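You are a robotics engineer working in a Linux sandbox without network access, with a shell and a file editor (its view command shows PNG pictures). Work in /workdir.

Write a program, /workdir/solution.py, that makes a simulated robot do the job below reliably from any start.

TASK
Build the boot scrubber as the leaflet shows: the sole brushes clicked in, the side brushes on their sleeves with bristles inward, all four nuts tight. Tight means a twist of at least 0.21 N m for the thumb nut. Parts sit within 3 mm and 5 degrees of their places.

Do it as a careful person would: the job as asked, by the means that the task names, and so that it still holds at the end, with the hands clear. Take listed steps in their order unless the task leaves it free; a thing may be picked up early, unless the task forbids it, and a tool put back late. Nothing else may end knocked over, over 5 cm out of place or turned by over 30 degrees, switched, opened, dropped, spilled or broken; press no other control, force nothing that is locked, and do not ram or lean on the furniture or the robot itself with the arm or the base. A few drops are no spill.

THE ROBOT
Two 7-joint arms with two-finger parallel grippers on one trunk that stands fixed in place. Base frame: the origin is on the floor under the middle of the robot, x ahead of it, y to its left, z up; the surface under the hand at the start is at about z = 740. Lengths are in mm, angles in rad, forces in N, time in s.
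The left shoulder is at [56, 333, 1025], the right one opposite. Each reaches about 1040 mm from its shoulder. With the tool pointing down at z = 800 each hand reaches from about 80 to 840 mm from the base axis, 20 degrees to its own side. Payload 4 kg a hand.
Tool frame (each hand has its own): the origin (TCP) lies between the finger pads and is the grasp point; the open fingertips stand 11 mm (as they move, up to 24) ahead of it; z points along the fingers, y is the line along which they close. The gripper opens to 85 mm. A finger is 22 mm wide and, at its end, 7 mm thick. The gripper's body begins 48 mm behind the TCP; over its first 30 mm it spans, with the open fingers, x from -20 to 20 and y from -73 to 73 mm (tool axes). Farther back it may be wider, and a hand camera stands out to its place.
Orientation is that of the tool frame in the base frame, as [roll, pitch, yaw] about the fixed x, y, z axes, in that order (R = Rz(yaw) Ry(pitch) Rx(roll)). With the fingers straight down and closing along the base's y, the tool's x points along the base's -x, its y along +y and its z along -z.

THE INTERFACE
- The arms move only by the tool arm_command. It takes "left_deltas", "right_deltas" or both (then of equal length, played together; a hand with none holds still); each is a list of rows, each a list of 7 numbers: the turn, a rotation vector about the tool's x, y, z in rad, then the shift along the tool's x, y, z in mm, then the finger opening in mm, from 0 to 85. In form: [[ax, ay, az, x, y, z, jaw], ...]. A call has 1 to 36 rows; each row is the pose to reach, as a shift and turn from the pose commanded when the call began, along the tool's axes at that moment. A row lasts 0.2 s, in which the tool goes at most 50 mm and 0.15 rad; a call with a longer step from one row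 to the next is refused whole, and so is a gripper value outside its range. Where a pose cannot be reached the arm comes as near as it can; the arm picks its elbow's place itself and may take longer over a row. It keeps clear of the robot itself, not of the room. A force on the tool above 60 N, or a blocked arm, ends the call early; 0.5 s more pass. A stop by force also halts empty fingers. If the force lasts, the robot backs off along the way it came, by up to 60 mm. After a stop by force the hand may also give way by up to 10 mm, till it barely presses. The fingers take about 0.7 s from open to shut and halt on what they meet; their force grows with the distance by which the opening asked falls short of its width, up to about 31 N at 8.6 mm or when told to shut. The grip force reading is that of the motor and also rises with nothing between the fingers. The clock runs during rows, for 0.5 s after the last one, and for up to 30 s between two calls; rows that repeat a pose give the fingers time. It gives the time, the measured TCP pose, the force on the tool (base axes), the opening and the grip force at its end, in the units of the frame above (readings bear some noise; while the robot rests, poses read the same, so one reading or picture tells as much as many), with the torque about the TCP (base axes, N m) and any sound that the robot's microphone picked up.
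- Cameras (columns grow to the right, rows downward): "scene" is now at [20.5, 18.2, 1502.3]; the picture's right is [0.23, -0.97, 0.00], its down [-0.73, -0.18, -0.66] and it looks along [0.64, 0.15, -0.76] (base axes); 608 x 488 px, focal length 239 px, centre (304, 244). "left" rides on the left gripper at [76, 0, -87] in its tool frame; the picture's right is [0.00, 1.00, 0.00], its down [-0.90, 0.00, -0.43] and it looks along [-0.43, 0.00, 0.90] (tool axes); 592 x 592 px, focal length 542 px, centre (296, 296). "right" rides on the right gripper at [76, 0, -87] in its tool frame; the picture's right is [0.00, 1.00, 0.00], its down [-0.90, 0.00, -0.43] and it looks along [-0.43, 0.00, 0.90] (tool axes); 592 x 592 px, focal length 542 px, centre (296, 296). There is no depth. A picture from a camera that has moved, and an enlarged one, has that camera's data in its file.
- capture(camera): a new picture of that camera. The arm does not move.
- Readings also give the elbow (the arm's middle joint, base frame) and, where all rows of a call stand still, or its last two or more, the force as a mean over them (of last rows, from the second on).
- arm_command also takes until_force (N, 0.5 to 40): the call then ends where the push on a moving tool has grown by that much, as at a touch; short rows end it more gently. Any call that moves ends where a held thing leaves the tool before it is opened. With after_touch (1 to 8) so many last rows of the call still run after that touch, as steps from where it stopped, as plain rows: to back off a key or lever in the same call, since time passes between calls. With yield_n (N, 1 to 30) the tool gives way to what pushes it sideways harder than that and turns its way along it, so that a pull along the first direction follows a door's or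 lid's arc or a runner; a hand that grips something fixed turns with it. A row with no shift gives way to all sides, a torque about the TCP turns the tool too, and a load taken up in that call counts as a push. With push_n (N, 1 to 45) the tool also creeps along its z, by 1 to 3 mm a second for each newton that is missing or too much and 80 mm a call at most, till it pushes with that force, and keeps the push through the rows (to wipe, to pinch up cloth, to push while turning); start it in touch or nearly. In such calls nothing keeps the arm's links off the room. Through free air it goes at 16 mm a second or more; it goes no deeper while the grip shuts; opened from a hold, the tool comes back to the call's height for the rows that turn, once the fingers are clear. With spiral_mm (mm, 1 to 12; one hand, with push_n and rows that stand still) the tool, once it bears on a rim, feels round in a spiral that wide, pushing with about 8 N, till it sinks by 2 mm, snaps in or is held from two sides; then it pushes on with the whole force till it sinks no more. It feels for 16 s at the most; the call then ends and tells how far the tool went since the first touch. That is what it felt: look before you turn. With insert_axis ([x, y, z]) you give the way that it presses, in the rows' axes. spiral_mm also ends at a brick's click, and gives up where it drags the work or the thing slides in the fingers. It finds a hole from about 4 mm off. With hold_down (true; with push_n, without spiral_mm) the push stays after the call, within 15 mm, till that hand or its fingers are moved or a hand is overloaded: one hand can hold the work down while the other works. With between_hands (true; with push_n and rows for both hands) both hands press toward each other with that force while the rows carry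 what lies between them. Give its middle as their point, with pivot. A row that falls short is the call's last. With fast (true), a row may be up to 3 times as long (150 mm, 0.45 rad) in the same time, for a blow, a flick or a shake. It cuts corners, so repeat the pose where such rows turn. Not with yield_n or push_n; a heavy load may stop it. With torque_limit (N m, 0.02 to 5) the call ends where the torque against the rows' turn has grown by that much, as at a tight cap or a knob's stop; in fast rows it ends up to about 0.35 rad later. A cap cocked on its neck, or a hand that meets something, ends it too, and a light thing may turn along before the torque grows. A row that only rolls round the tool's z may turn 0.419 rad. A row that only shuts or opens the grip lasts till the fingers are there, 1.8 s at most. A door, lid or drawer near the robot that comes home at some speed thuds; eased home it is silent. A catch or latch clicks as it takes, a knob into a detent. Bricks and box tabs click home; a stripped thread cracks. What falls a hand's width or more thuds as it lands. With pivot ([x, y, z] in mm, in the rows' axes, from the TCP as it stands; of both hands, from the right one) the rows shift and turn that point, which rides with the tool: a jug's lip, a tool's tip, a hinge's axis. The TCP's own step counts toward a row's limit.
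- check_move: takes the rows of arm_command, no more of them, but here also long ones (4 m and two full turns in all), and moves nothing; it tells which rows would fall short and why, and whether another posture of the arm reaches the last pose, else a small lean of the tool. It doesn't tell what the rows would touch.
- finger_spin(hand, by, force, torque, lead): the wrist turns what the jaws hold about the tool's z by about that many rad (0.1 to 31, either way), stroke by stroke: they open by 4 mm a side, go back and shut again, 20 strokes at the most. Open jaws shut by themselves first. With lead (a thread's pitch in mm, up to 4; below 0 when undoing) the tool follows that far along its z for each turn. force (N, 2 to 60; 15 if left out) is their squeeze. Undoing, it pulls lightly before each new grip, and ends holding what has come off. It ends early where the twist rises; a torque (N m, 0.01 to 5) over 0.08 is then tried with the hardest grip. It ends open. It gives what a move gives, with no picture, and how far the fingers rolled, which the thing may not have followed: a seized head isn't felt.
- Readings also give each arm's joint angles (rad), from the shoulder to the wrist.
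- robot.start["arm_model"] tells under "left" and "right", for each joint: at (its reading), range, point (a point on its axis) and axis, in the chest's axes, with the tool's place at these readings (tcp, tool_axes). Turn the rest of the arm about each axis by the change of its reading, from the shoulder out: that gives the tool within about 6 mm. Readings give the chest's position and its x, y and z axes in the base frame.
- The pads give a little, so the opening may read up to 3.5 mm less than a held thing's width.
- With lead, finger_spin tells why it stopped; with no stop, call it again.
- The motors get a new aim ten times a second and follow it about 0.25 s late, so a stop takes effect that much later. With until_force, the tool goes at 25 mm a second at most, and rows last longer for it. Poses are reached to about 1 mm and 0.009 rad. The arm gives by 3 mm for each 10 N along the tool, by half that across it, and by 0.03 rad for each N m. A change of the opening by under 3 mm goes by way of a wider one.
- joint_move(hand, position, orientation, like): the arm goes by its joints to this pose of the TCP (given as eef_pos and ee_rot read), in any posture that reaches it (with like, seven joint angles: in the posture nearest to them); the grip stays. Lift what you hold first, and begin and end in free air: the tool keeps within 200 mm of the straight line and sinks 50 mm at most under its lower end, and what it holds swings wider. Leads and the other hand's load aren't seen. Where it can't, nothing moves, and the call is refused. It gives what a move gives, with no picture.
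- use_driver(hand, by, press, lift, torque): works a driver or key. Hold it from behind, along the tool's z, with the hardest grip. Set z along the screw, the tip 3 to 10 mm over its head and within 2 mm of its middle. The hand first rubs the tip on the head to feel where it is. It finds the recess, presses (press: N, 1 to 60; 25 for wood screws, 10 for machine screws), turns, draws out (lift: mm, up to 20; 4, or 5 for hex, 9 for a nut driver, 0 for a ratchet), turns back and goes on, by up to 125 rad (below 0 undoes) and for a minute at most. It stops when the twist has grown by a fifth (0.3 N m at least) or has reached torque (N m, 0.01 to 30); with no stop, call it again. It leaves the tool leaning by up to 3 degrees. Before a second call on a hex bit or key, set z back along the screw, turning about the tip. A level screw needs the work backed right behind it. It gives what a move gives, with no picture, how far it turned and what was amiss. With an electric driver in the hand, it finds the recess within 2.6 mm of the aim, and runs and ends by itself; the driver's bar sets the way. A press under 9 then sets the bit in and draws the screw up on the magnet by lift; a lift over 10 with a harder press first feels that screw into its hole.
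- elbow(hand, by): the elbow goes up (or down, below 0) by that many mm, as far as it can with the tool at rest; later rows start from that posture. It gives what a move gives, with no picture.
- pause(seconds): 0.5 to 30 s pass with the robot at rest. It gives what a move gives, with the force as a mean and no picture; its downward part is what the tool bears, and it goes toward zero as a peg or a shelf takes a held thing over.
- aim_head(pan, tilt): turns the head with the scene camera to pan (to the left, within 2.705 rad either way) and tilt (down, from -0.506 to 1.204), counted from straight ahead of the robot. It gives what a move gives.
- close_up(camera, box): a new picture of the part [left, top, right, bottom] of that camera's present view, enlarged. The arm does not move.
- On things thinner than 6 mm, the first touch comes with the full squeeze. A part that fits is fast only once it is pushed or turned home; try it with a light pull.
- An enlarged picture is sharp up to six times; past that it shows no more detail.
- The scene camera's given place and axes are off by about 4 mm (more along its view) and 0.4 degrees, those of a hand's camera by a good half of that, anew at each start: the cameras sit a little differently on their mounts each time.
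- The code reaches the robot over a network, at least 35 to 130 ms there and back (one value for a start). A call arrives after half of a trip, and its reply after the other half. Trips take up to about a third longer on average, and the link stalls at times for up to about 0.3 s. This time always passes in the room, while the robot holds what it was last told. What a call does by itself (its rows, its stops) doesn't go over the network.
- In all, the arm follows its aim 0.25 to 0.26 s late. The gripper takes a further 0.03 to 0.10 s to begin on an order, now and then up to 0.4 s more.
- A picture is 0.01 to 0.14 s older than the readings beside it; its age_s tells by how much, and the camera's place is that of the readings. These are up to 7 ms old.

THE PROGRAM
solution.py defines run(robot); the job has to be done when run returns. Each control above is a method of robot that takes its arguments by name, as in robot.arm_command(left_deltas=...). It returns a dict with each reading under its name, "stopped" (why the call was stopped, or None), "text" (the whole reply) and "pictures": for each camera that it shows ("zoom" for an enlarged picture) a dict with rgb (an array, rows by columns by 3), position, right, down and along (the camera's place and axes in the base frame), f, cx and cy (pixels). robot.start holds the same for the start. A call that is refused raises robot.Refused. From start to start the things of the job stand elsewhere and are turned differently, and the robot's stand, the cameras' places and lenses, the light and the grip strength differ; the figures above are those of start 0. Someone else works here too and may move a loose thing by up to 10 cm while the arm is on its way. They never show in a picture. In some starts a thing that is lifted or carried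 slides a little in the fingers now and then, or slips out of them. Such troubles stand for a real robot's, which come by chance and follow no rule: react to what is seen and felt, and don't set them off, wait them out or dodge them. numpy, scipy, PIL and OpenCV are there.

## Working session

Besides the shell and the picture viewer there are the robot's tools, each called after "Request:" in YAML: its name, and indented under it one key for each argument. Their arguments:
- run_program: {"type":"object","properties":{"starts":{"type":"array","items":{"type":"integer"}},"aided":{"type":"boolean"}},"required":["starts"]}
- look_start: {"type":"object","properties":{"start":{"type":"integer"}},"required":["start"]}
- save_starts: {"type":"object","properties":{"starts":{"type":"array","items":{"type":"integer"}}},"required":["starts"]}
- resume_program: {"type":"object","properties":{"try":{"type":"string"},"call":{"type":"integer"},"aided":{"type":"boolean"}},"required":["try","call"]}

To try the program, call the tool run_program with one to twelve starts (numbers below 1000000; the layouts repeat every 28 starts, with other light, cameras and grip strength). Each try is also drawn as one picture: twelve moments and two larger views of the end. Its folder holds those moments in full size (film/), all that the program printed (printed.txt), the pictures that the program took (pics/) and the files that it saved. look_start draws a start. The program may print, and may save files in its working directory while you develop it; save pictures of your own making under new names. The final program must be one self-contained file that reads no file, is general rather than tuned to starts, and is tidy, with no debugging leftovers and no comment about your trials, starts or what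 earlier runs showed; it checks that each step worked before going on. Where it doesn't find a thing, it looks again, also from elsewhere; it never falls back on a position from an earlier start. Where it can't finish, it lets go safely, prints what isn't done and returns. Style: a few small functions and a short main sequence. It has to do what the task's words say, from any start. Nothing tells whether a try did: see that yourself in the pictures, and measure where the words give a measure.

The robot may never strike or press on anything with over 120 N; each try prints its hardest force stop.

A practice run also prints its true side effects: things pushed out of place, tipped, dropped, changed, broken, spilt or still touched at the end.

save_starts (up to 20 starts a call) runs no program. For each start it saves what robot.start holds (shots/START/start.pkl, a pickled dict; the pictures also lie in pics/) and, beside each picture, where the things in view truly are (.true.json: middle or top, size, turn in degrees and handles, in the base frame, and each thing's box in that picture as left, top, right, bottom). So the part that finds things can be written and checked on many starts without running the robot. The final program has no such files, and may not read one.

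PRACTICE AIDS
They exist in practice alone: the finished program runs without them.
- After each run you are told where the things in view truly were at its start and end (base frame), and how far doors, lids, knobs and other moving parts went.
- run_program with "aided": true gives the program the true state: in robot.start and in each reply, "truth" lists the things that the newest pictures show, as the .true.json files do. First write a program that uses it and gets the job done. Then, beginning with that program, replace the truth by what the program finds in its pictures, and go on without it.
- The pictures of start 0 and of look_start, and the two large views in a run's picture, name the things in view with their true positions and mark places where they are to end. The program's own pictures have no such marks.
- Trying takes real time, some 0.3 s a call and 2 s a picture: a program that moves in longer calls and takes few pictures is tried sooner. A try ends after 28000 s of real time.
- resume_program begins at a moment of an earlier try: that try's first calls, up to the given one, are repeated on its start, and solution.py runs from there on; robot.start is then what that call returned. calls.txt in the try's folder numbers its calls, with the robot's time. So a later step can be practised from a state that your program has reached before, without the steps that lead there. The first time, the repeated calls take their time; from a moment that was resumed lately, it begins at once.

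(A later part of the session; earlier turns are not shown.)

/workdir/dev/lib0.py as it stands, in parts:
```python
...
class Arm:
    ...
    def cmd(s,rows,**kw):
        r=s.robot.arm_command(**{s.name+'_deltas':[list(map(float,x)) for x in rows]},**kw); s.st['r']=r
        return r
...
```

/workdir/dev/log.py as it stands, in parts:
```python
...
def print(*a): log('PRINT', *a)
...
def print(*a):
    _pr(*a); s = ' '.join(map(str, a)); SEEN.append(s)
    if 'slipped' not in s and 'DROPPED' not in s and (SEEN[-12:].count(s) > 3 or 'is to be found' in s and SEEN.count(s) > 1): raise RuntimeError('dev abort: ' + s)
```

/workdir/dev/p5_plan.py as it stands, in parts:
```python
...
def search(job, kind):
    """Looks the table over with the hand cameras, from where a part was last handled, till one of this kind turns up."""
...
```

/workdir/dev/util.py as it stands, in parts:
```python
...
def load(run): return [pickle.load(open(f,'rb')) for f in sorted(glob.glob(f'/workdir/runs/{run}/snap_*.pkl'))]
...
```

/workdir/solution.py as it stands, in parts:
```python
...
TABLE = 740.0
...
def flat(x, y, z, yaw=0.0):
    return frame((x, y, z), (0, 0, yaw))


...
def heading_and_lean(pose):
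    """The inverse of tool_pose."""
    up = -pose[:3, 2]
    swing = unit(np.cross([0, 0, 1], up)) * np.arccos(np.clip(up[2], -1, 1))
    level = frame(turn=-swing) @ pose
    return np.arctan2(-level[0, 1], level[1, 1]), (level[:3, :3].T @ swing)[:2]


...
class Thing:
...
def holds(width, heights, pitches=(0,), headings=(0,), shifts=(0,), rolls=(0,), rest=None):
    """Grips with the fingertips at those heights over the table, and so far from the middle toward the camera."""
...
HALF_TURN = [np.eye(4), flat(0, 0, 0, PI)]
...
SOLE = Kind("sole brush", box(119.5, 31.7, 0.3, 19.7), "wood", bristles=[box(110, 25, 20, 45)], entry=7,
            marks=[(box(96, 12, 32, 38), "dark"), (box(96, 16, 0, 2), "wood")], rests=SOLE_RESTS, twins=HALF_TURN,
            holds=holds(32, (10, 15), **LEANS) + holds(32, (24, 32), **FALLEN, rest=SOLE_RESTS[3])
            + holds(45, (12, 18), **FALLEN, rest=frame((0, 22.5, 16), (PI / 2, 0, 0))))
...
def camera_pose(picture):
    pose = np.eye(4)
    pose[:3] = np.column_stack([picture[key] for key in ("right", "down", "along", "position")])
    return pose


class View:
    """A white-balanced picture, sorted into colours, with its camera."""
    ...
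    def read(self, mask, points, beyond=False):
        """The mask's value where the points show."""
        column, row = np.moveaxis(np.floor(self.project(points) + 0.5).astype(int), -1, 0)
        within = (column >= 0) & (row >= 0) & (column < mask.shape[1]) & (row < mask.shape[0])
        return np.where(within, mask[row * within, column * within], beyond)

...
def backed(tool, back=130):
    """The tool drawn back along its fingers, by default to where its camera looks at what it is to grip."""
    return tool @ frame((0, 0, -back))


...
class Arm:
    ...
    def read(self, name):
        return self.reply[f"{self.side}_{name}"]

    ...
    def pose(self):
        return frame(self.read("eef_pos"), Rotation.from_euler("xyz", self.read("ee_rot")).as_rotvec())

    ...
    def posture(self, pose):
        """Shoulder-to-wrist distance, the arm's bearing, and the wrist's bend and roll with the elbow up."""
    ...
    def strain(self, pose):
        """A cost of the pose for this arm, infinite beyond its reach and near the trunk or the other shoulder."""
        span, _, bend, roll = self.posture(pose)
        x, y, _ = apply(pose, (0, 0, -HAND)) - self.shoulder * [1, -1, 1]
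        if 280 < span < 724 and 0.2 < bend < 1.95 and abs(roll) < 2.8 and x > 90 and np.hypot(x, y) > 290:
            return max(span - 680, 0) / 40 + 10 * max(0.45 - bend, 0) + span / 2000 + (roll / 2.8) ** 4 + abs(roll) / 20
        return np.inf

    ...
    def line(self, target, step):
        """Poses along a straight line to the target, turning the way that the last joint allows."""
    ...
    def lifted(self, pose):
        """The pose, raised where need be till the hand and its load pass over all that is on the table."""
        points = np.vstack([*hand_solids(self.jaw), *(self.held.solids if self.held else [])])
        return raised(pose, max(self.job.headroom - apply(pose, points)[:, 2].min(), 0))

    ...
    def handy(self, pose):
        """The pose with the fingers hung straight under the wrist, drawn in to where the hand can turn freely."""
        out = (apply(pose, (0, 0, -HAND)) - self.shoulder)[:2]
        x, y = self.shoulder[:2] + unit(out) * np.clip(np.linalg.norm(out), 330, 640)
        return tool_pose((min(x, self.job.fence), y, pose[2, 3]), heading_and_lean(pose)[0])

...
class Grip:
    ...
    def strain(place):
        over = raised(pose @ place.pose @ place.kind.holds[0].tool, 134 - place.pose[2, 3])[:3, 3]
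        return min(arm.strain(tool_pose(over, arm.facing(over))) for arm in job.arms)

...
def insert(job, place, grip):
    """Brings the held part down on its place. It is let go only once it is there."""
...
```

Request:
run_program:
  starts: [332,333,334,335,336,337,338,339,340,341,342,343]

```text
start 332: the program ran to its end; ended at 2187 s after 777 calls; force stops 0; side effects: none; picture: runs/031_start332/film.png
truly, at the start (base frame, mm): scrubber plate middle [599.0, -1.0, 799.0], turned 99.0 degrees; side brush middle [371.0, -143.0, 762.0], turned -110.0 degrees; side brush middle [470.0, -304.0, 762.0], turned -177.0 degrees; spacer sleeve middle [378.0, 479.0, 750.0], turned 180.0 degrees; spacer sleeve middle [526.0, 172.0, 765.0], turned 26.0 degrees; spacer sleeve middle [333.0, 259.0, 765.0], turned -6.0 degrees; spacer sleeve middle [614.0, 224.0, 765.0], turned 163.0 degrees; sole brush middle [476.0, 505.0, 762.0], turned 143.0 degrees; sole brush middle [432.0, 316.0, 762.0], turned 141.0 degrees; sole brush middle [370.0, 165.0, 762.0], turned -150.0 degrees; thumb nut middle [344.0, 51.0, 748.0], turned 0.0 degrees; thumb nut middle [604.0, -186.0, 748.0], turned -107.0 degrees; thumb nut middle [556.0, -393.0, 748.0], turned -172.0 degrees; thumb nut middle [636.0, -348.0, 748.0], turned 34.0 degrees
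truly, at the end (base frame, mm): scrubber plate middle [599.0, -1.0, 799.0], turned 99.0 degrees; side brush middle [611.0, -78.0, 821.0], turned 8.0 degrees; side brush middle [589.0, 77.0, 821.0], turned -172.0 degrees; spacer sleeve middle [521.0, 80.0, 774.0], turned 28.0 degrees; spacer sleeve middle [548.0, -102.0, 774.0], turned -35.0 degrees; spacer sleeve middle [652.0, 99.0, 774.0], turned 169.0 degrees; sole brush middle [534.0, -11.0, 772.0], turned 99.0 degrees; sole brush middle [599.0, -1.0, 772.0], turned 98.0 degrees; sole brush middle [665.0, 9.0, 772.0], turned -82.0 degrees; thumb nut middle [521.0, 80.0, 851.0], turned 21.0 degrees; thumb nut middle [651.0, 100.0, 851.0], turned -10.0 degrees; thumb nut middle [548.0, -102.0, 851.0], turned 158.0 degrees; thumb nut middle [678.0, -82.0, 851.0], turned 14.0 degrees
trouble: a sole brush is not where it was
The boot scrubber is built.

start 333: the program ran to its end; ended at 2309 s after 843 calls; force stops 0; side effects: none; picture: runs/031_start333/film.png
truly, at the start (base frame, mm): scrubber plate middle [628.0, 68.0, 799.0], turned -33.0 degrees; side brush middle [549.0, -155.0, 762.0], turned -172.0 degrees; side brush middle [455.0, -329.0, 762.0], turned -68.0 degrees; spacer sleeve middle [376.0, 456.0, 765.0], turned -45.0 degrees; spacer sleeve middle [542.0, 329.0, 765.0], turned -37.0 degrees; spacer sleeve middle [625.0, 369.0, 765.0], turned -126.0 degrees; spacer sleeve middle [428.0, 540.0, 765.0], turned 163.0 degrees; sole brush middle [420.0, 293.0, 762.0], turned 87.0 degrees; sole brush middle [639.0, 264.0, 762.0], turned 4.0 degrees; sole brush middle [766.0, 422.0, 762.0], turned -137.0 degrees; thumb nut middle [567.0, -248.0, 748.0], turned -6.0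 degrees; thumb nut middle [751.0, -135.0, 748.0], turned -26.0 degrees; thumb nut middle [668.0, -281.0, 748.0], turned -3.0 degrees; thumb nut middle [707.0, -203.0, 748.0], turned -106.0 degrees
truly, at the end (base frame, mm): scrubber plate middle [585.0, 88.0, 799.0], turned -32.0 degrees; side brush middle [517.0, 129.0, 821.0], turned -122.0 degrees; side brush middle [651.0, 47.0, 821.0], turned 58.0 degrees; spacer sleeve middle [542.0, 193.0, 774.0], turned -74.0 degrees; spacer sleeve middle [628.0, -17.0, 774.0], turned -57.0 degrees; spacer sleeve middle [697.0, 96.0, 774.0], turned -151.0 degrees; spacer sleeve middle [472.0, 80.0, 774.0], turned 102.0 degrees; sole brush middle [620.0, 144.0, 772.0], turned 148.0 degrees; sole brush middle [550.0, 32.0, 772.0], turned -32.0 degrees; sole brush middle [585.0, 88.0, 772.0], turned -32.0 degrees; thumb nut middle [472.0, 80.0, 851.0], turned 16.0 degrees; thumb nut middle [698.0, 95.0, 851.0], turned 36.0 degrees; thumb nut middle [628.0, -17.0, 851.0], turned 28.0 degrees; thumb nut middle [541.0, 192.0, 851.0], turned -87.0 degrees
The boot scrubber is built.

start 334: the program ran to its end; ended at 2441 s after 1030 calls; force stops 0; side effects: none; picture: runs/031_start334/film.png
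truly, at the start (base frame, mm): scrubber plate middle [707.0, -83.0, 799.0], turned -169.0 degrees; side brush middle [680.0, -276.0, 762.0], turned 0.0 degrees; side brush middle [536.0, -438.0, 762.0], turned 125.0 degrees; spacer sleeve middle [485.0, 21.0, 765.0], turned 21.0 degrees; spacer sleeve middle [611.0, 457.0, 765.0], turned -125.0 degrees; spacer sleeve middle [588.0, 276.0, 773.0], turned 122.0 degrees; spacer sleeve middle [481.0, 345.0, 750.0], turned -96.0 degrees; sole brush middle [552.0, 174.0, 762.0], turned -117.0 degrees; sole brush middle [509.0, -85.0, 762.0], turned 58.0 degrees; sole brush middle [679.0, 123.0, 762.0], turned 146.0 degrees; thumb nut middle [744.0, -411.0, 748.0], turned 161.0 degrees; thumb nut middle [855.0, -315.0, 748.0], turned -177.0 degrees; thumb nut middle [652.0, -397.0, 748.0], turned -2.0 degrees
truly, at the end (base frame, mm): scrubber plate middle [614.0, -189.0, 799.0], turned -168.0 degrees; side brush middle [691.0, -173.0, 821.0], turned 102.0 degrees; side brush middle [538.0, -206.0, 821.0], turned -78.0 degrees; spacer sleeve middle [537.0, -273.0, 774.0], turned -12.0 degrees; spacer sleeve middle [510.0, -144.0, 774.0], turned 161.0 degrees; spacer sleeve middle [717.0, -236.0, 774.0], turned 120.0 degrees; spacer sleeve middle [691.0, -106.0, 774.0], turned 155.0 degrees; sole brush middle [600.0, -125.0, 772.0], turned 12.0 degrees; sole brush middle [614.0, -189.0, 772.0], turned -168.0 degrees; sole brush middle [627.0, -254.0, 772.0], turned 12.0 degrees; thumb nut middle [510.0, -144.0, 851.0], turned 139.0 degrees; thumb nut middle [690.0, -106.0, 851.0], turned 6.0 degrees; thumb nut middle [717.0, -235.0, 851.0], turned 154.0 degrees; thumb nut middle [537.0, -273.0, 851.0], turned 5.0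 degrees
trouble: a sole brush is not where it was
trouble: the right hand was held up on its way
The boot scrubber is built.

start 335: the program ran to its end; ended at 1903 s after 754 calls; force stops 0; side effects: none; picture: runs/031_start335/film.png
truly, at the start (base frame, mm): scrubber plate middle [496.0, 49.0, 799.0], turned -5.0 degrees; side brush middle [469.0, -187.0, 762.0], turned 93.0 degrees; side brush middle [475.0, -392.0, 762.0], turned 30.0 degrees; spacer sleeve middle [468.0, 311.0, 765.0], turned -109.0 degrees; spacer sleeve middle [322.0, 463.0, 765.0], turned 174.0 degrees; spacer sleeve middle [333.0, 361.0, 765.0], turned 175.0 degrees; spacer sleeve middle [478.0, 228.0, 765.0], turned -103.0 degrees; sole brush middle [370.0, 278.0, 762.0], turned -13.0 degrees; sole brush middle [718.0, 320.0, 762.0], turned -178.0 degrees; sole brush middle [530.0, 531.0, 762.0], turned 165.0 degrees; thumb nut middle [734.0, 113.0, 748.0], turned 19.0 degrees; thumb nut middle [675.0, -21.0, 748.0], turned 101.0 degrees; thumb nut middle [661.0, -239.0, 748.0], turned -37.0 degrees; thumb nut middle [759.0, -375.0, 748.0], turned 30.0 degrees; leaflet middle [871.0, 10.0, 873.0], turned -90.0 degrees
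truly, at the end (base frame, mm): scrubber plate middle [496.0, 49.0, 799.0], turned -5.0 degrees; side brush middle [418.0, 56.0, 821.0], turned -96.0 degrees; side brush middle [574.0, 42.0, 821.0], turned 85.0 degrees; spacer sleeve middle [410.0, 124.0, 774.0], turned -119.0 degrees; spacer sleeve middle [581.0, -25.0, 774.0], turned 135.0 degrees; spacer sleeve middle [398.0, -9.0, 774.0], turned -137.0 degrees; sole brush middle [490.0, -17.0, 772.0], turned -5.0 degrees; sole brush middle [502.0, 115.0, 772.0], turned 175.0 degrees; sole brush middle [496.0, 49.0, 772.0], turned 175.0 degrees; thumb nut middle [593.0, 106.0, 851.0], turned -25.0 degrees; thumb nut middle [410.0, 123.0, 851.0], turned 148.0 degrees; thumb nut middle [398.0, -8.0, 851.0], turned -4.0 degrees; thumb nut middle [581.0, -25.0, 851.0], turned 85.0 degrees
The boot scrubber is built.

start 336: the program ran to its end; ended at 1859 s after 672 calls; force stops 0; side effects: none; picture: runs/031_start336/film.png
truly, at the start (base frame, mm): scrubber plate middle [500.0, 72.0, 799.0], turned -89.0 degrees; side brush middle [561.0, -142.0, 762.0], turned -176.0 degrees; side brush middle [447.0, -302.0, 762.0], turned 0.0 degrees; spacer sleeve middle [348.0, 173.0, 765.0], turned 147.0 degrees; spacer sleeve middle [665.0, 168.0, 765.0], turned 142.0 degrees; spacer sleeve middle [326.0, 400.0, 765.0], turned 125.0 degrees; spacer sleeve middle [606.0, 222.0, 765.0], turned 77.0 degrees; sole brush middle [378.0, 351.0, 762.0], turned 94.0 degrees; sole brush middle [484.0, 403.0, 762.0], turned -174.0 degrees; sole brush middle [479.0, 537.0, 762.0], turned 4.0 degrees; thumb nut middle [336.0, 4.0, 748.0], turned 37.0 degrees; thumb nut middle [684.0, 71.0, 748.0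], turned -142.0 degrees; thumb nut middle [630.0, -365.0, 748.0], turned 35.0 degrees; thumb nut middle [651.0, 14.0, 748.0], turned -16.0 degrees
truly, at the end (base frame, mm): scrubber plate middle [500.0, 71.0, 799.0], turned -88.0 degrees; side brush middle [497.0, 150.0, 821.0], turned -179.0 degrees; side brush middle [502.0, -6.0, 821.0], turned 1.0 degrees; spacer sleeve middle [437.0, -22.0, 774.0], turned 154.0 degrees; spacer sleeve middle [432.0, 162.0, 774.0], turned 133.0 degrees; sole brush middle [500.0, 71.0, 772.0], turned -88.0 degrees; sole brush middle [566.0, 73.0, 772.0], turned 91.0 degrees; sole brush middle [434.0, 70.0, 772.0], turned -89.0 degrees; thumb nut middle [568.0, -19.0, 851.0], turned -143.0 degrees; thumb nut middle [432.0, 162.0, 851.0], turned 158.0 degrees; thumb nut middle [436.0, -22.0, 851.0], turned -1.0 degrees; thumb nut middle [564.0, 165.0, 851.0], turned -93.0 degrees
trouble: a nut is not where it was
The boot scrubber is built.

start 337: the program ran to its end; ended at 2960 s after 1432 calls; force stops 0; side effects: sole brush on the floor; picture: runs/031_start337/film.png
truly, at the start (base frame, mm): scrubber plate middle [585.0, -103.0, 799.0], turned -92.0 degrees; side brush middle [539.0, -275.0, 762.0], turned -1.0 degrees; side brush middle [605.0, -540.0, 762.0], turned 16.0 degrees; spacer sleeve middle [436.0, 287.0, 765.0], turned -160.0 degrees; spacer sleeve middle [426.0, -39.0, 765.0], turned -41.0 degrees; spacer sleeve middle [790.0, -38.0, 765.0], turned -31.0 degrees; spacer sleeve middle [870.0, 179.0, 765.0], turned 130.0 degrees; sole brush middle [738.0, 89.0, 762.0], turned -93.0 degrees; sole brush middle [609.0, 99.0, 762.0], turned -43.0 degrees; sole brush middle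 [454.0, 215.0, 762.0], turned 156.0 degrees; thumb nut middle [750.0, -271.0, 748.0], turned 38.0 degrees; thumb nut middle [667.0, -401.0, 748.0], turned -61.0 degrees; thumb nut middle [615.0, -390.0, 748.0], turned -83.0 degrees; thumb nut middle [758.0, -336.0, 748.0], turned 110.0 degrees
truly, at the end (base frame, mm): scrubber plate middle [585.0, -103.0, 799.0], turned -92.0 degrees; side brush middle [539.0, -275.0, 762.0], turned -1.0 degrees; side brush middle [605.0, -540.0, 762.0], turned 16.0 degrees; spacer sleeve middle [436.0, 287.0, 765.0], turned -160.0 degrees; spacer sleeve middle [426.0, -39.0, 765.0], turned -41.0 degrees; spacer sleeve middle [790.0, -38.0, 765.0], turned -31.0 degrees; spacer sleeve middle [870.0, 179.0, 765.0], turned 130.0 degrees; sole brush middle [738.0, 89.0, 762.0], turned -93.0 degrees; sole brush middle [519.0, -101.0, 772.0], turned -91.0 degrees; sole brush middle [277.0, -90.0, 16.0], turned 59.0 degrees; thumb nut middle [750.0, -271.0, 748.0], turned 38.0 degrees; thumb nut middle [667.0, -401.0, 748.0], turned -61.0 degrees; thumb nut middle [615.0, -390.0, 748.0], turned -83.0 degrees; thumb nut middle [758.0, -336.0, 748.0], turned 110.0 degrees
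trouble: a sole brush slipped from the fingers
trouble: no sole brush is to be found
trouble: no sole brush is to be found
trouble: no sole brush is to be found
trouble: no sole brush is to be found
trouble: no sole brush is to be found
trouble: no sole brush is to be found
Not fitted: ['sole brush', 'sole brush', 'sleeve', 'sleeve', 'sleeve', 'sleeve', 'side brush', 'side brush', 'nut', 'nut', 'nut', 'nut'] - nuts not tight: 4

start 338: the program ran to its end; ended at 1926 s after 768 calls; force stops 0; side effects: none; picture: runs/031_start338/film.png
truly, at the start (base frame, mm): scrubber plate middle [436.0, -158.0, 799.0], turned 95.0 degrees; side brush middle [674.0, -198.0, 762.0], turned -82.0 degrees; side brush middle [792.0, -395.0, 762.0], turned 112.0 degrees; spacer sleeve middle [469.0, 23.0, 765.0], turned -150.0 degrees; spacer sleeve middle [408.0, 136.0, 765.0], turned 148.0 degrees; spacer sleeve middle [567.0, 176.0, 765.0], turned 178.0 degrees; spacer sleeve middle [706.0, 125.0, 765.0], turned -129.0 degrees; sole brush middle [338.0, 192.0, 762.0], turned 105.0 degrees; sole brush middle [478.0, 123.0, 762.0], turned 93.0 degrees; sole brush middle [638.0, 23.0, 762.0], turned 86.0 degrees; thumb nut middle [593.0, -212.0, 748.0], turned -48.0 degrees; thumb nut middle [416.0, -398.0, 748.0], turned -24.0 degrees; thumb nut middle [411.0, -455.0, 748.0], turned 60.0 degrees; thumb nut middle [524.0, -345.0, 748.0], turned -88.0 degrees; leaflet middle [848.0, -41.0, 873.0], turned -91.0 degrees
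truly, at the end (base frame, mm): scrubber plate middle [437.0, -158.0, 799.0], turned 95.0 degrees; side brush middle [431.0, -80.0, 821.0], turned -175.0 degrees; side brush middle [444.0, -236.0, 821.0], turned 5.0 degrees; spacer sleeve middle [379.0, -255.0, 774.0], turned 158.0 degrees; spacer sleeve middle [364.0, -71.0, 774.0], turned 111.0 degrees; spacer sleeve middle [495.0, -61.0, 774.0], turned 159.0 degrees; spacer sleeve middle [510.0, -244.0, 774.0], turned -175.0 degrees; sole brush middle [437.0, -158.0, 772.0], turned 94.0 degrees; sole brush middle [502.0, -152.0, 772.0], turned 95.0 degrees; sole brush middle [371.0, -163.0, 772.0], turned 95.0 degrees; thumb nut middle [510.0, -244.0, 851.0], turned -99.0 degrees; thumb nut middle [495.0, -61.0, 851.0], turned -49.0 degrees; thumb nut middle [363.0, -72.0, 851.0], turned 109.0 degrees; thumb nut middle [379.0, -255.0, 851.0], turned -94.0 degrees; shoe nozzle middle [590.0, 925.0, 793.0], turned -90.0 degrees
The boot scrubber is built.

start 339: the program ran to its end; ended at 2062 s after 772 calls; force stops 0; side effects: none; picture: runs/031_start339/film.png
truly, at the start (base frame, mm): scrubber plate middle [613.0, -58.0, 799.0], turned 107.0 degrees; side brush middle [444.0, -276.0, 762.0], turned 21.0 degrees; side brush middle [585.0, -467.0, 762.0], turned -45.0 degrees; spacer sleeve middle [410.0, 9.0, 765.0], turned 136.0 degrees; spacer sleeve middle [459.0, 388.0, 765.0], turned 39.0 degrees; spacer sleeve middle [729.0, 136.0, 765.0], turned -36.0 degrees; spacer sleeve middle [631.0, 120.0, 765.0], turned 118.0 degrees; sole brush middle [473.0, 168.0, 762.0], turned -157.0 degrees; sole brush middle [819.0, 196.0, 762.0], turned -96.0 degrees; sole brush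 middle [573.0, 207.0, 762.0], turned -96.0 degrees; thumb nut middle [653.0, -283.0, 748.0], turned -44.0 degrees; thumb nut middle [823.0, -368.0, 748.0], turned -168.0 degrees; thumb nut middle [626.0, -347.0, 748.0], turned 104.0 degrees; thumb nut middle [400.0, -414.0, 748.0], turned 9.0 degrees; leaflet middle [907.0, -109.0, 873.0], turned -93.0 degrees
truly, at the end (base frame, mm): scrubber plate middle [613.0, -58.0, 799.0], turned 107.0 degrees; side brush middle [636.0, -132.0, 821.0], turned 17.0 degrees; side brush middle [591.0, 17.0, 821.0], turned -163.0 degrees; spacer sleeve middle [577.0, -165.0, 774.0], turned 95.0 degrees; spacer sleeve middle [524.0, 11.0, 774.0], turned 1.0 degrees; sole brush middle [550.0, -77.0, 772.0], turned 107.0 degrees; sole brush middle [676.0, -39.0, 772.0], turned 107.0 degrees; sole brush middle [613.0, -58.0, 772.0], turned -73.0 degrees; thumb nut middle [523.0, 11.0, 851.0], turned -69.0 degrees; thumb nut middle [649.0, 49.0, 851.0], turned -176.0 degrees; thumb nut middle [577.0, -165.0, 851.0], turned 68.0 degrees; thumb nut middle [703.0, -127.0, 851.0], turned 7.0 degrees; shoe nozzle middle [640.0, 925.0, 793.0], turned -90.0 degrees
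trouble: a nut is not where it was
The boot scrubber is built.

start 340: the program ran to its end; ended at 2413 s after 1022 calls; force stops 0; side effects: none; picture: runs/031_start340/film.png
truly, at the start (base frame, mm): scrubber plate middle [688.0, 15.0, 799.0], turned -116.0 degrees; side brush middle [562.0, -215.0, 762.0], turned -19.0 degrees; side brush middle [578.0, -434.0, 762.0], turned -165.0 degrees; spacer sleeve middle [619.0, 453.0, 765.0], turned 81.0 degrees; spacer sleeve middle [708.0, 265.0, 765.0], turned -127.0 degrees; spacer sleeve middle [753.0, 218.0, 765.0], turned 3.0 degrees; spacer sleeve middle [547.0, 459.0, 765.0], turned -68.0 degrees; sole brush middle [617.0, 233.0, 762.0], turned 174.0 degrees; sole brush middle [908.0, 209.0, 762.0], turned -171.0 degrees; sole brush middle [491.0, -19.0, 762.0], turned 101.0 degrees; thumb nut middle [868.0, -288.0, 748.0], turned -55.0 degrees; thumb nut middle [787.0, -262.0, 748.0], turned -13.0 degrees; thumb nut middle [753.0, -511.0, 748.0], turned -133.0 degrees; thumb nut middle [729.0, -371.0, 748.0], turned 67.0 degrees
truly, at the end (base frame, mm): scrubber plate middle [620.0, 84.0, 799.0], turned -117.0 degrees; side brush middle [584.0, 15.0, 821.0], turned -27.0 degrees; side brush middle [656.0, 154.0, 821.0], turned 153.0 degrees; spacer sleeve middle [603.0, 196.0, 774.0], turned 68.0 degrees; spacer sleeve middle [638.0, -28.0, 774.0], turned -133.0 degrees; spacer sleeve middle [520.0, 32.0, 774.0], turned -101.0 degrees; sole brush middle [620.0, 84.0, 772.0], turned 63.0 degrees; sole brush middle [679.0, 54.0, 772.0], turned -117.0 degrees; sole brush middle [561.0, 114.0, 772.0], turned -117.0 degrees; thumb nut middle [637.0, -28.0, 851.0], turned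 -96.0 degrees; thumb nut middle [603.0, 196.0, 851.0], turned 10.0 degrees; thumb nut middle [721.0, 136.0, 851.0], turned -160.0 degrees; thumb nut middle [520.0, 32.0, 851.0], turned 77.0 degrees
trouble: a sole brush is not where it was
trouble: a nut slipped from the fingers
trouble: a nut slipped from the fingers
The boot scrubber is built.

start 341: the program ran to its end; ended at 2247 s after 796 calls; force stops 0; side effects: none; picture: runs/031_start341/film.png
truly, at the start (base frame, mm): scrubber plate middle [582.0, 107.0, 799.0], turned -7.0 degrees; side brush middle [786.0, -133.0, 762.0], turned -84.0 degrees; side brush middle [580.0, -249.0, 762.0], turned -158.0 degrees; spacer sleeve middle [445.0, 550.0, 765.0], turned 92.0 degrees; spacer sleeve middle [750.0, 292.0, 765.0], turned -60.0 degrees; spacer sleeve middle [601.0, 535.0, 765.0], turned -167.0 degrees; spacer sleeve middle [664.0, 267.0, 765.0], turned -50.0 degrees; sole brush middle [575.0, 332.0, 762.0], turned -60.0 degrees; sole brush middle [783.0, 378.0, 762.0], turned -2.0 degrees; sole brush middle [683.0, 557.0, 762.0], turned 114.0 degrees; thumb nut middle [629.0, -375.0, 748.0], turned -42.0 degrees; thumb nut middle [580.0, -53.0, 748.0], turned 141.0 degrees; thumb nut middle [554.0, -384.0, 748.0], turned 26.0 degrees; thumb nut middle [608.0, -152.0, 748.0], turned 62.0 degrees
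truly, at the end (base frame, mm): scrubber plate middle [582.0, 107.0, 799.0], turned -7.0 degrees; side brush middle [659.0, 98.0, 821.0], turned 83.0 degrees; side brush middle [505.0, 117.0, 821.0], turned -97.0 degrees; spacer sleeve middle [498.0, 183.0, 774.0], turned 36.0 degrees; spacer sleeve middle [665.0, 31.0, 774.0], turned -79.0 degrees; spacer sleeve middle [483.0, 52.0, 774.0], turned 151.0 degrees; spacer sleeve middle [681.0, 162.0, 774.0], turned -42.0 degrees; sole brush middle [589.0, 172.0, 772.0], turned -7.0 degrees; sole brush middle [582.0, 107.0, 772.0], turned -7.0 degrees; sole brush middle [574.0, 41.0, 772.0], turned 173.0 degrees; thumb nut middle [681.0, 162.0, 851.0], turned -20.0 degrees; thumb nut middle [498.0, 183.0, 851.0], turned 91.0 degrees; thumb nut middle [483.0, 52.0, 851.0], turned 81.0 degrees; thumb nut middle [666.0, 31.0, 851.0], turned 74.0 degrees
trouble: a nut slipped from the fingers
The boot scrubber is built.

start 342: the program ran to its end; ended at 2042 s after 752 calls; force stops 0; side effects: none; picture: runs/031_start342/film.png
truly, at the start (base frame, mm): scrubber plate middle [609.0, 89.0, 799.0], turned -9.0 degrees; side brush middle [568.0, -111.0, 762.0], turned 9.0 degrees; side brush middle [488.0, -254.0, 762.0], turned -180.0 degrees; spacer sleeve middle [599.0, 391.0, 765.0], turned 88.0 degrees; spacer sleeve middle [700.0, 478.0, 765.0], turned -151.0 degrees; spacer sleeve middle [596.0, 536.0, 765.0], turned -23.0 degrees; spacer sleeve middle [436.0, 470.0, 773.0], turned 5.0 degrees; sole brush middle [466.0, 324.0, 762.0], turned -56.0 degrees; sole brush middle [547.0, 289.0, 762.0], turned -90.0 degrees; sole brush middle [670.0, 305.0, 762.0], turned -144.0 degrees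; thumb nut middle [645.0, -252.0, 748.0], turned 135.0 degrees; thumb nut middle [394.0, -117.0, 748.0], turned -128.0 degrees; thumb nut middle [734.0, -200.0, 748.0], turned -10.0 degrees; thumb nut middle [626.0, -312.0, 748.0], turned 33.0 degrees; leaflet middle [891.0, 47.0, 873.0], turned -93.0 degrees
truly, at the end (base frame, mm): scrubber plate middle [560.0, 103.0, 799.0], turned -9.0 degrees; side brush middle [637.0, 91.0, 821.0], turned 81.0 degrees; side brush middle [483.0, 116.0, 821.0], turned -99.0 degrees; spacer sleeve middle [479.0, 182.0, 774.0], turned 80.0 degrees; spacer sleeve middle [640.0, 24.0, 774.0], turned 166.0 degrees; spacer sleeve middle [458.0, 52.0, 774.0], turned -60.0 degrees; spacer sleeve middle [661.0, 154.0, 774.0], turned -32.0 degrees; sole brush middle [550.0, 38.0, 772.0], turned -9.0 degrees; sole brush middle [560.0, 103.0, 772.0], turned -9.0 degrees; sole brush middle [570.0, 169.0, 772.0], turned 171.0 degrees; thumb nut middle [640.0, 24.0, 851.0], turned 169.0 degrees; thumb nut middle [459.0, 52.0, 851.0], turned -135.0 degrees; thumb nut middle [661.0, 154.0, 851.0], turned 8.0 degrees; thumb nut middle [479.0, 183.0, 851.0], turned 37.0 degrees
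trouble: a side brush slipped from the fingers
The boot scrubber is built.

start 343: the program ran to its end; ended at 1936 s after 717 calls; force stops 0; side effects: none; picture: runs/031_start343/film.png
truly, at the start (base frame, mm): scrubber plate middle [498.0, -30.0, 799.0], turned -90.0 degrees; side brush middle [406.0, -201.0, 762.0], turned 178.0 degrees; side brush middle [457.0, -305.0, 762.0], turned -168.0 degrees; spacer sleeve middle [576.0, 156.0, 765.0], turned -107.0 degrees; spacer sleeve middle [624.0, 223.0, 765.0], turned 121.0 degrees; spacer sleeve middle [320.0, 31.0, 765.0], turned 158.0 degrees; spacer sleeve middle [328.0, 314.0, 765.0], turned -48.0 degrees; sole brush middle [466.0, 507.0, 762.0], turned -72.0 degrees; sole brush middle [325.0, 165.0, 762.0], turned -87.0 degrees; sole brush middle [690.0, 344.0, 762.0], turned 71.0 degrees; thumb nut middle [708.0, -75.0, 748.0], turned -15.0 degrees; thumb nut middle [660.0, -251.0, 748.0], turned 139.0 degrees; thumb nut middle [595.0, -277.0, 748.0], turned 146.0 degrees; thumb nut middle [375.0, -414.0, 748.0], turned -64.0 degrees
truly, at the end (base frame, mm): scrubber plate middle [498.0, -30.0, 799.0], turned -90.0 degrees; side brush middle [498.0, -108.0, 821.0], turned 0.0 degrees; side brush middle [498.0, 49.0, 821.0], turned -180.0 degrees; spacer sleeve middle [433.0, -122.0, 774.0], turned -124.0 degrees; spacer sleeve middle [564.0, 63.0, 774.0], turned 105.0 degrees; spacer sleeve middle [432.0, 62.0, 774.0], turned 161.0 degrees; spacer sleeve middle [564.0, -122.0, 774.0], turned -129.0 degrees; sole brush middle [564.0, -30.0, 772.0], turned 90.0 degrees; sole brush middle [432.0, -30.0, 772.0], turned -90.0 degrees; sole brush middle [498.0, -30.0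, 772.0], turned -90.0 degrees; thumb nut middle [432.0, 62.0, 851.0], turned -74.0 degrees; thumb nut middle [564.0, -122.0, 851.0], turned 106.0 degrees; thumb nut middle [432.0, -122.0, 851.0], turned 115.0 degrees; thumb nut middle [564.0, 62.0, 851.0], turned -80.0 degrees; shoe nozzle middle [590.0, 975.0, 793.0], turned -90.0 degrees
The boot scrubber is built.
```

```bash
cd /workdir; python - <<'E'
import glob,json,cv2,numpy as np,os
fs=sorted(glob.glob('runs/031_start337/pics/*.png'),key=lambda f:int(os.path.basename(f).split('_')[0]))
for f in fs[19:44]:
    c=json.load(open(f[:-3]+'json')); print(os.path.basename(f)[:-4],np.round(c['position']).astype(int).tolist(),end=' | ')
E
echo; awk '$2>150 && $2<300' runs/031_start337/calls.txt | sed 's/arm_command/A/; s/pause/p/; s/ s / /' | tr '\n' ';'; ls runs/031_start337/film
```

```text
102_scene [18, 0, 1495] | 103_zoom [18, 0, 1495] | 104_zoom [18, 0, 1495] | 105_zoom [18, 0, 1495] | 108_right [620, -131, 1133] | 112_right [591, -77, 1131] | 123_left [662, 45, 986] | 126_left [668, 48, 912] | 137_left [518, -178, 995] | 151_left [516, -176, 1001] | 163_right [521, 184, 992] | 167_right [526, 183, 908] | 183_scene [18, 0, 1495] | 184_zoom [18, 0, 1495] | 185_zoom [18, 0, 1495] | 186_zoom [18, 0, 1495] | 189_right [608, -125, 1131] | 192_right [584, -75, 1132] | 204_left [359, 144, 1126] | 207_left [506, 111, 1127] | 210_left [556, 271, 1127] | 213_left [416, 326, 1128] | 217_left [372, 105, 1128] | 220_left [517, 58, 1127] | 223_left [579, 213, 1128] | 
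93 152.8 A;94 153.9 p;95 153.9 capture;96 180.5 p;97 181.7 p;98 183.6 A;99 184.6 p;100 188.9 A;101 189.9 p;102 193.5 A;103 194.5 p;104 194.5 capture;105 199.2 A;106 200.2 p;107 200.2 capture;108 201.3 A;109 202.4 p;110 204.7 A;111 205.8 p;112 207.2 A;113 209.1 A;114 210.2 p;115 212.1 A;116 213.2 p;117 213.2 capture;118 218.7 A;119 219.8 p;120 220.5 A;121 221.6 p;122 224.1 A;123 225.8 A;124 226.8 A;125 228.5 A;126 229.5 p;127 230.3 A;128 231.3 p;129 231.4 capture;130 232.5 p;131 233.6 p;132 234.7 p;133 235.6 A;134 236.6 p;135 241.7 A;136 242.8 p;137 245.6 joint_move;138 250.5 A;139 251.6 p;140 251.6 capture;141 256.1 A;142 257.1 p;143 257.2 capture;144 258.2 A;145 259.2 p;146 261.5 A;147 262.6 p;148 263.7 A;149 265.7 A;150 266.7 p;151 267.6 A;152 268.7 p;153 270.5 A;154 271.5 p;155 277.4 A;156 278.4 p;157 279.5 aim_head;158 279.5 capture;159 279.6 close_up;160 279.6 close_up;161 279.7 close_up;162 284.5 A;163 285.6 p;164 285.6 capture;165 290.0 A;166 291.0 p;167 291.1 capture;00_0s.png
01_76s.png
02_181s.png
03_280s.png
04_504s.png
05_753s.png
06_1153s.png
07_1351s.png
08_1620s.png
09_2017s.png
10_2649s.png
11_2960s.png
```

View /workdir/runs/031_start337/film.png

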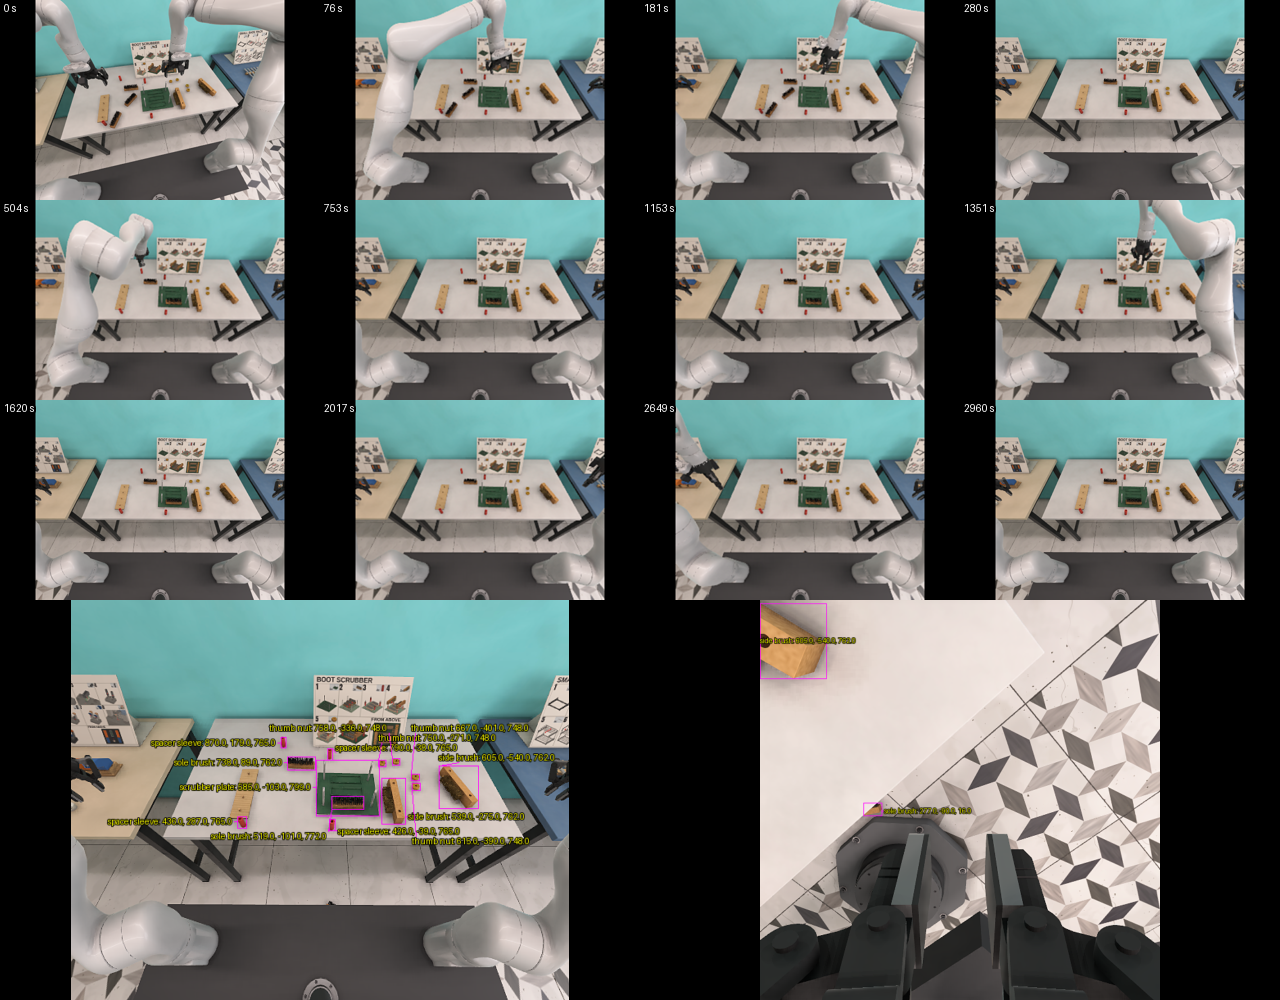

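```bash
cd /workdir; cat > dev/t337.py <<'E'
import sys,json; sys.path.insert(0,'/workdir')
from solution import *
np.set_printoptions(precision=0,suppress=True)
P='/workdir/runs/031_start337/pics/'
def view(n):
    pic=json.load(open(P+n+'.json')); pic['rgb']=cv2.imread(P+n+'.png')[...,::-1]; return View(pic,camera_pose(pic))
v=view('105_zoom')
for y in (-100,0,100,200):
    xs=np.arange(300,480,2.); g=v.read(v.rgb.mean(2),np.c_[xs,xs*0+y,xs*0+TABLE]); print('edge at y',y,xs[1:][np.argmax(abs(np.diff(g)))])
h=view('167_right')
M=np.c_[np.r_[np.array([[0,1,0],[-.902,0,-.431],[-.431,0,.902]]).T,[[0,0,0]]],[76,0,-87,1]]
tool=backed(h.pose@np.linalg.inv(M),-50); print('grip',tool[:3,3],np.degrees(heading_and_lean(tool)[0]),np.degrees(heading_and_lean(tool)[1]))
a=Arm.__new__(Arm); a.sign=-1; a.shoulder=np.array([60,-330,1025]); a.jaw=0
class J: headroom=TABLE+134; fence=720
a.job=J(); a.held=Thing(SOLE,np.linalg.inv(SOLE.holds[0].tool))
up=a.lifted(tool); print('lifted',up[:3,3],'strain',round(a.strain(up),2),np.round(a.posture(up),2).tolist(),'handy',a.handy(up)[:3,3])
for py in (-66,0,66):
  for tw in HALF_TURN:
    tgt=flat(585,-103,TABLE,np.radians(-92))@flat(0,py,9)@tw@SOLE.holds[0].tool
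    if a.strain(a.lifted(tgt))==np.inf: continue
    Arm.pose=up; a.read=lambda n:[0]*6+[-a.posture(up)[3]*-1*1]
    for q in (a.posture(up)[3],-a.posture(up)[3]):
        a.read=lambda n:[0]*6+[q]
        way=[a.lifted(p) for p in a.line(tgt,40)]
        print(py,tgt[:3,3],'q7',round(q,2),'rows',len(way),'detour',any(a.strain(p)==np.inf for p in way))
cv2.imwrite('/workdir/pics/f337.png',np.hstack([cv2.resize(cv2.imread(P+n+'.png'),(420,420)) for n in ('163_right','167_right','184_zoom')]))
E
python dev/t337.py
```

```text
edge at y -100 394.0
edge at y 0 394.0
edge at y 100 384.0
edge at y 200 394.0
grip [456. 215. 771.] 155.7547493371302 [0. 0.]
lifted [456. 215. 907.] strain 0.97 [699.95, 0.94, 1.49, 1.36] handy [437. 187. 907.]
-66 [ 519. -101.  783.] q7 1.36 rows 16 detour False
-66 [ 519. -101.  783.] q7 -1.36 rows 16 detour False
-66 [ 519. -101.  783.] q7 1.36 rows 10 detour False
-66 [ 519. -101.  783.] q7 -1.36 rows 10 detour False
0 [ 585. -103.  783.] q7 1.36 rows 16 detour False
0 [ 585. -103.  783.] q7 -1.36 rows 16 detour False
0 [ 585. -103.  783.] q7 1.36 rows 10 detour False
0 [ 585. -103.  783.] q7 -1.36 rows 10 detour False
66 [ 651. -105.  783.] q7 1.36 rows 16 detour False
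66 [ 651. -105.  783.] q7 -1.36 rows 16 detour False
66 [ 651. -105.  783.] q7 1.36 rows 10 detour False
66 [ 651. -105.  783.] q7 -1.36 rows 10 detour False
```

View /workdir/pics/f337.png

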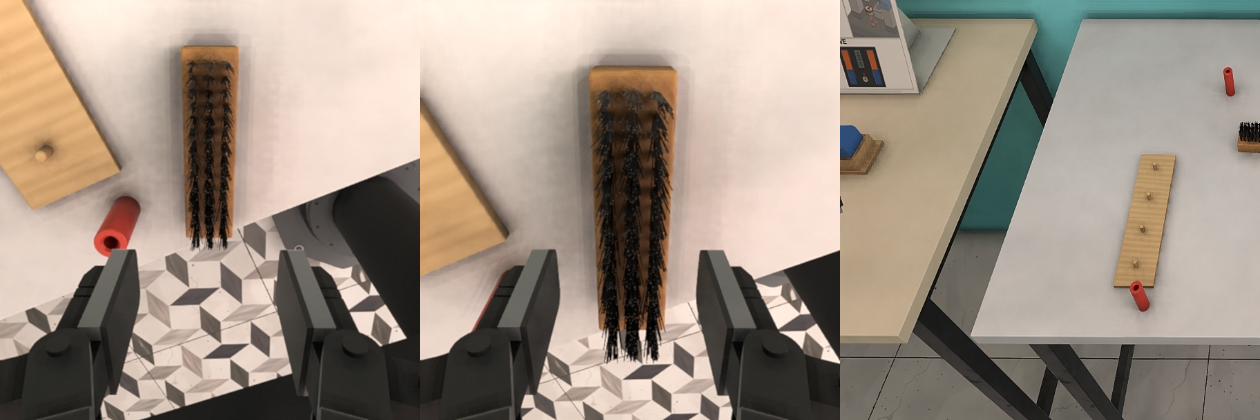

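```bash
cd /workdir; python - <<'E'
import glob,json,cv2,numpy as np,os
fs=sorted(glob.glob('runs/031_start334/pics/*.png'),key=lambda f:int(os.path.basename(f).split('_')[0]))
out=[]
for f in fs[19:90]:
    n=os.path.basename(f)[:-4]
    if 'zoom' in n: continue
    c=json.load(open(f[:-3]+'json')); out.append(n if 'scene' in n else f"{n}{np.round(c['position']).astype(int).tolist()}".replace(' ',''))
print(' '.join(out))
E
grep -n aim_head runs/031_start334/calls.txt; ls runs/031_start334/film
```

```text
103_scene 109_right[682,-47,1123] 113_right[714,-142,1119] 118_right[754,-280,998] 122_right[755,-276,918] 147_right[547,-22,991] 150_right[550,-22,912] 161_scene 167_right[676,-43,1119] 170_right[704,-137,1120] 175_right[781,-71,991] 194_scene 200_right[691,-164,1118] 203_right[673,-109,1125] 208_right[745,-126,990] 228_scene 234_right[655,-221,1124] 237_right[639,-158,1124] 242_right[714,-176,989] 261_scene 267_right[633,-213,1127] 270_right[614,-161,1120] 275_right[461,-108,990] 278_right[465,-107,912] 291_right[711,-170,993] 301_right[685,-174,997] 312_left[595,266,992] 315_left[599,261,912] 330_left[501,-144,993] 346_left[517,-81,990] 352_left[742,83,992] 355_left[741,80,912] 381_right[612,141,988] 384_right[605,138,910] 395_right[699,-239,995] 407_right[699,-239,996] 412_right[543,64,1016] 415_right[541,74,936] 426_right[608,-257,1021] 441_right[608,-257,1011] 452_left[681,481,1019] 455_left[684,483,937] 467_left[554,-208,1021] 481_left[548,-204,1015] 486_left[616,210,1014] 489_left[621,212,943] 515_right[662,116,1017] 518_right[657,124,934] 530_right[794,-217,1016] 548_right[788,-220,1013] 564_left[683,326,903] 567_left[636,331,838] 593_right[660,119,1015] 596_right[663,120,940] 611_right[764,-89,1024] 624_right[760,-91,1013]
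29:29 38.9 s aim_head
85:85 139.6 s aim_head
136:136 243.0 s aim_head
166:166 306.7 s aim_head
198:198 379.9 s aim_head
229:229 449.5 s aim_head
633:633 1092.8 s aim_head
00_0s.png
01_68s.png
02_122s.png
03_208s.png
04_344s.png
05_546s.png
06_832s.png
07_1027s.png
08_1236s.png
09_1561s.png
10_2029s.png
11_2441s.png
```

```bash
cd /workdir; cat > dev/falls.py <<'E'
"""How far from the hand did slipped parts come to rest?"""
import glob,re,numpy as np,collections
num=r'-?\d+\.?\d*'
R=collections.defaultdict(list)
for f in sorted(glob.glob('/workdir/runs/0[12]*_start*/log.txt')):
    if int(f.split('/')[3][:3])<15: continue
    L=open(f).read().splitlines()
    if any('DROPPED' in l for l in L): continue
    for i,l in enumerate(L):
        m=re.search(r'TROUBLE a (.*) slipped',l)
        if not m: continue
        k=m[1]; hand=next(np.array(re.findall(num,re.search(r'\[(.*?)\] h',x)[1]),float) for x in L[i::-1] if '. #' in x)
        def listing(lines):
            out=[];on=False
            for x in lines:
                if re.match(r'\s*[\d.]+\s+<',x):
                    on=True
                    if '<'+k in x: out.append(np.array(re.findall(num,re.search(r'\[(.*?)\]',x)[1]),float))
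                elif on: break
            return out
        before=listing(L[i::-1]); after=listing(L[i:])
        new=[a for a in after if all(np.linalg.norm(a-b)>12 for b in before)]
        if len(new)==1: R[k].append(np.linalg.norm(new[0][:2]-hand[:2]))
        else: R[k].append(np.nan)
for k,v in R.items():
    v=np.array(v); print(k,len(v),'unresolved',int(np.isnan(v).sum()),np.sort(v[~np.isnan(v)]).round().astype(int).tolist())
E
python dev/falls.py; sed -n '136,232p' runs/031_start334/calls.txt | sed 's/arm_command/A/; s/pause/p/; s/ s / /' | tr '\n' ';'; python - <<'E'
import cv2,numpy as np
P='/workdir/runs/031_start334/pics/'
def t(n):
    im=cv2.resize(cv2.imread(P+n+'.png'),(400,400),interpolation=cv2.INTER_AREA); cv2.putText(im,n,(4,18),0,0.6,(255,0,255),2); return im
cv2.imwrite('/workdir/pics/f334.png',np.vstack([np.hstack([t(n) for n in r]) for r in (('175_right','208_right','242_right'),('197_zoom','231_zoom','264_zoom'))]))
E
```

```text
sleeve 13 unresolved 5 [3, 13, 18, 47, 50, 58, 129, 147]
sole brush 23 unresolved 12 [2, 11, 17, 18, 18, 24, 50, 50, 96, 143, 145]
side brush 9 unresolved 7 [11, 71]
nut 10 unresolved 4 [5, 5, 41, 77, 95, 161]
136 243.0 aim_head;137 243.1 capture;138 243.1 close_up;139 243.2 close_up;140 243.3 close_up;141 247.8 A;142 248.9 p;143 248.9 capture;144 253.4 A;145 254.4 p;146 254.5 capture;147 271.7 p;148 275.9 A;149 277.0 p;150 277.0 capture;151 283.1 A;152 284.1 p;153 284.9 A;154 285.9 p;155 287.4 A;156 291.7 A;157 292.9 A;158 294.8 A;159 295.9 p;160 296.9 p;161 298.0 p;162 300.3 A;163 301.4 p;164 304.6 A;165 305.6 p;166 306.7 aim_head;167 306.7 capture;168 306.8 close_up;169 306.9 close_up;170 307.0 close_up;171 312.1 A;172 313.2 p;173 313.3 capture;174 318.4 A;175 319.5 p;176 319.6 capture;177 343.5 p;178 348.0 A;179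 349.0 p;180 349.1 capture;181 355.0 A;182 356.0 p;183 356.8 A;184 357.8 p;185 358.6 A;186 359.6 p;187 361.1 A;188 365.4 A;189 366.5 A;190 368.3 A;191 369.3 p;192 370.4 p;193 371.4 p;194 373.1 A;195 374.2 p;196 377.8 A;197 378.9 p;198 379.9 aim_head;199 380.0 capture;200 380.1 close_up;201 380.2 close_up;202 380.2 close_up;203 384.9 A;204 385.9 p;205 386.0 capture;206 391.2 A;207 392.2 p;208 392.3 capture;209 414.7 p;210 418.8 A;211 419.8 p;212 419.9 capture;213 425.7 A;214 426.8 p;215 427.5 A;216 428.6 p;217 430.4 A;218 432.9 A;219 434.2 A;220 436.0 A;221 437.0 p;222 438.1 p;223 439.1 p;224 440.6 A;225 441.7 p;226 444.7 A;227 445.7 p;228 448.5 joint_move;229 449.5 aim_head;230 449.6 capture;231 449.7 close_up;232 449.7 close_up;
```

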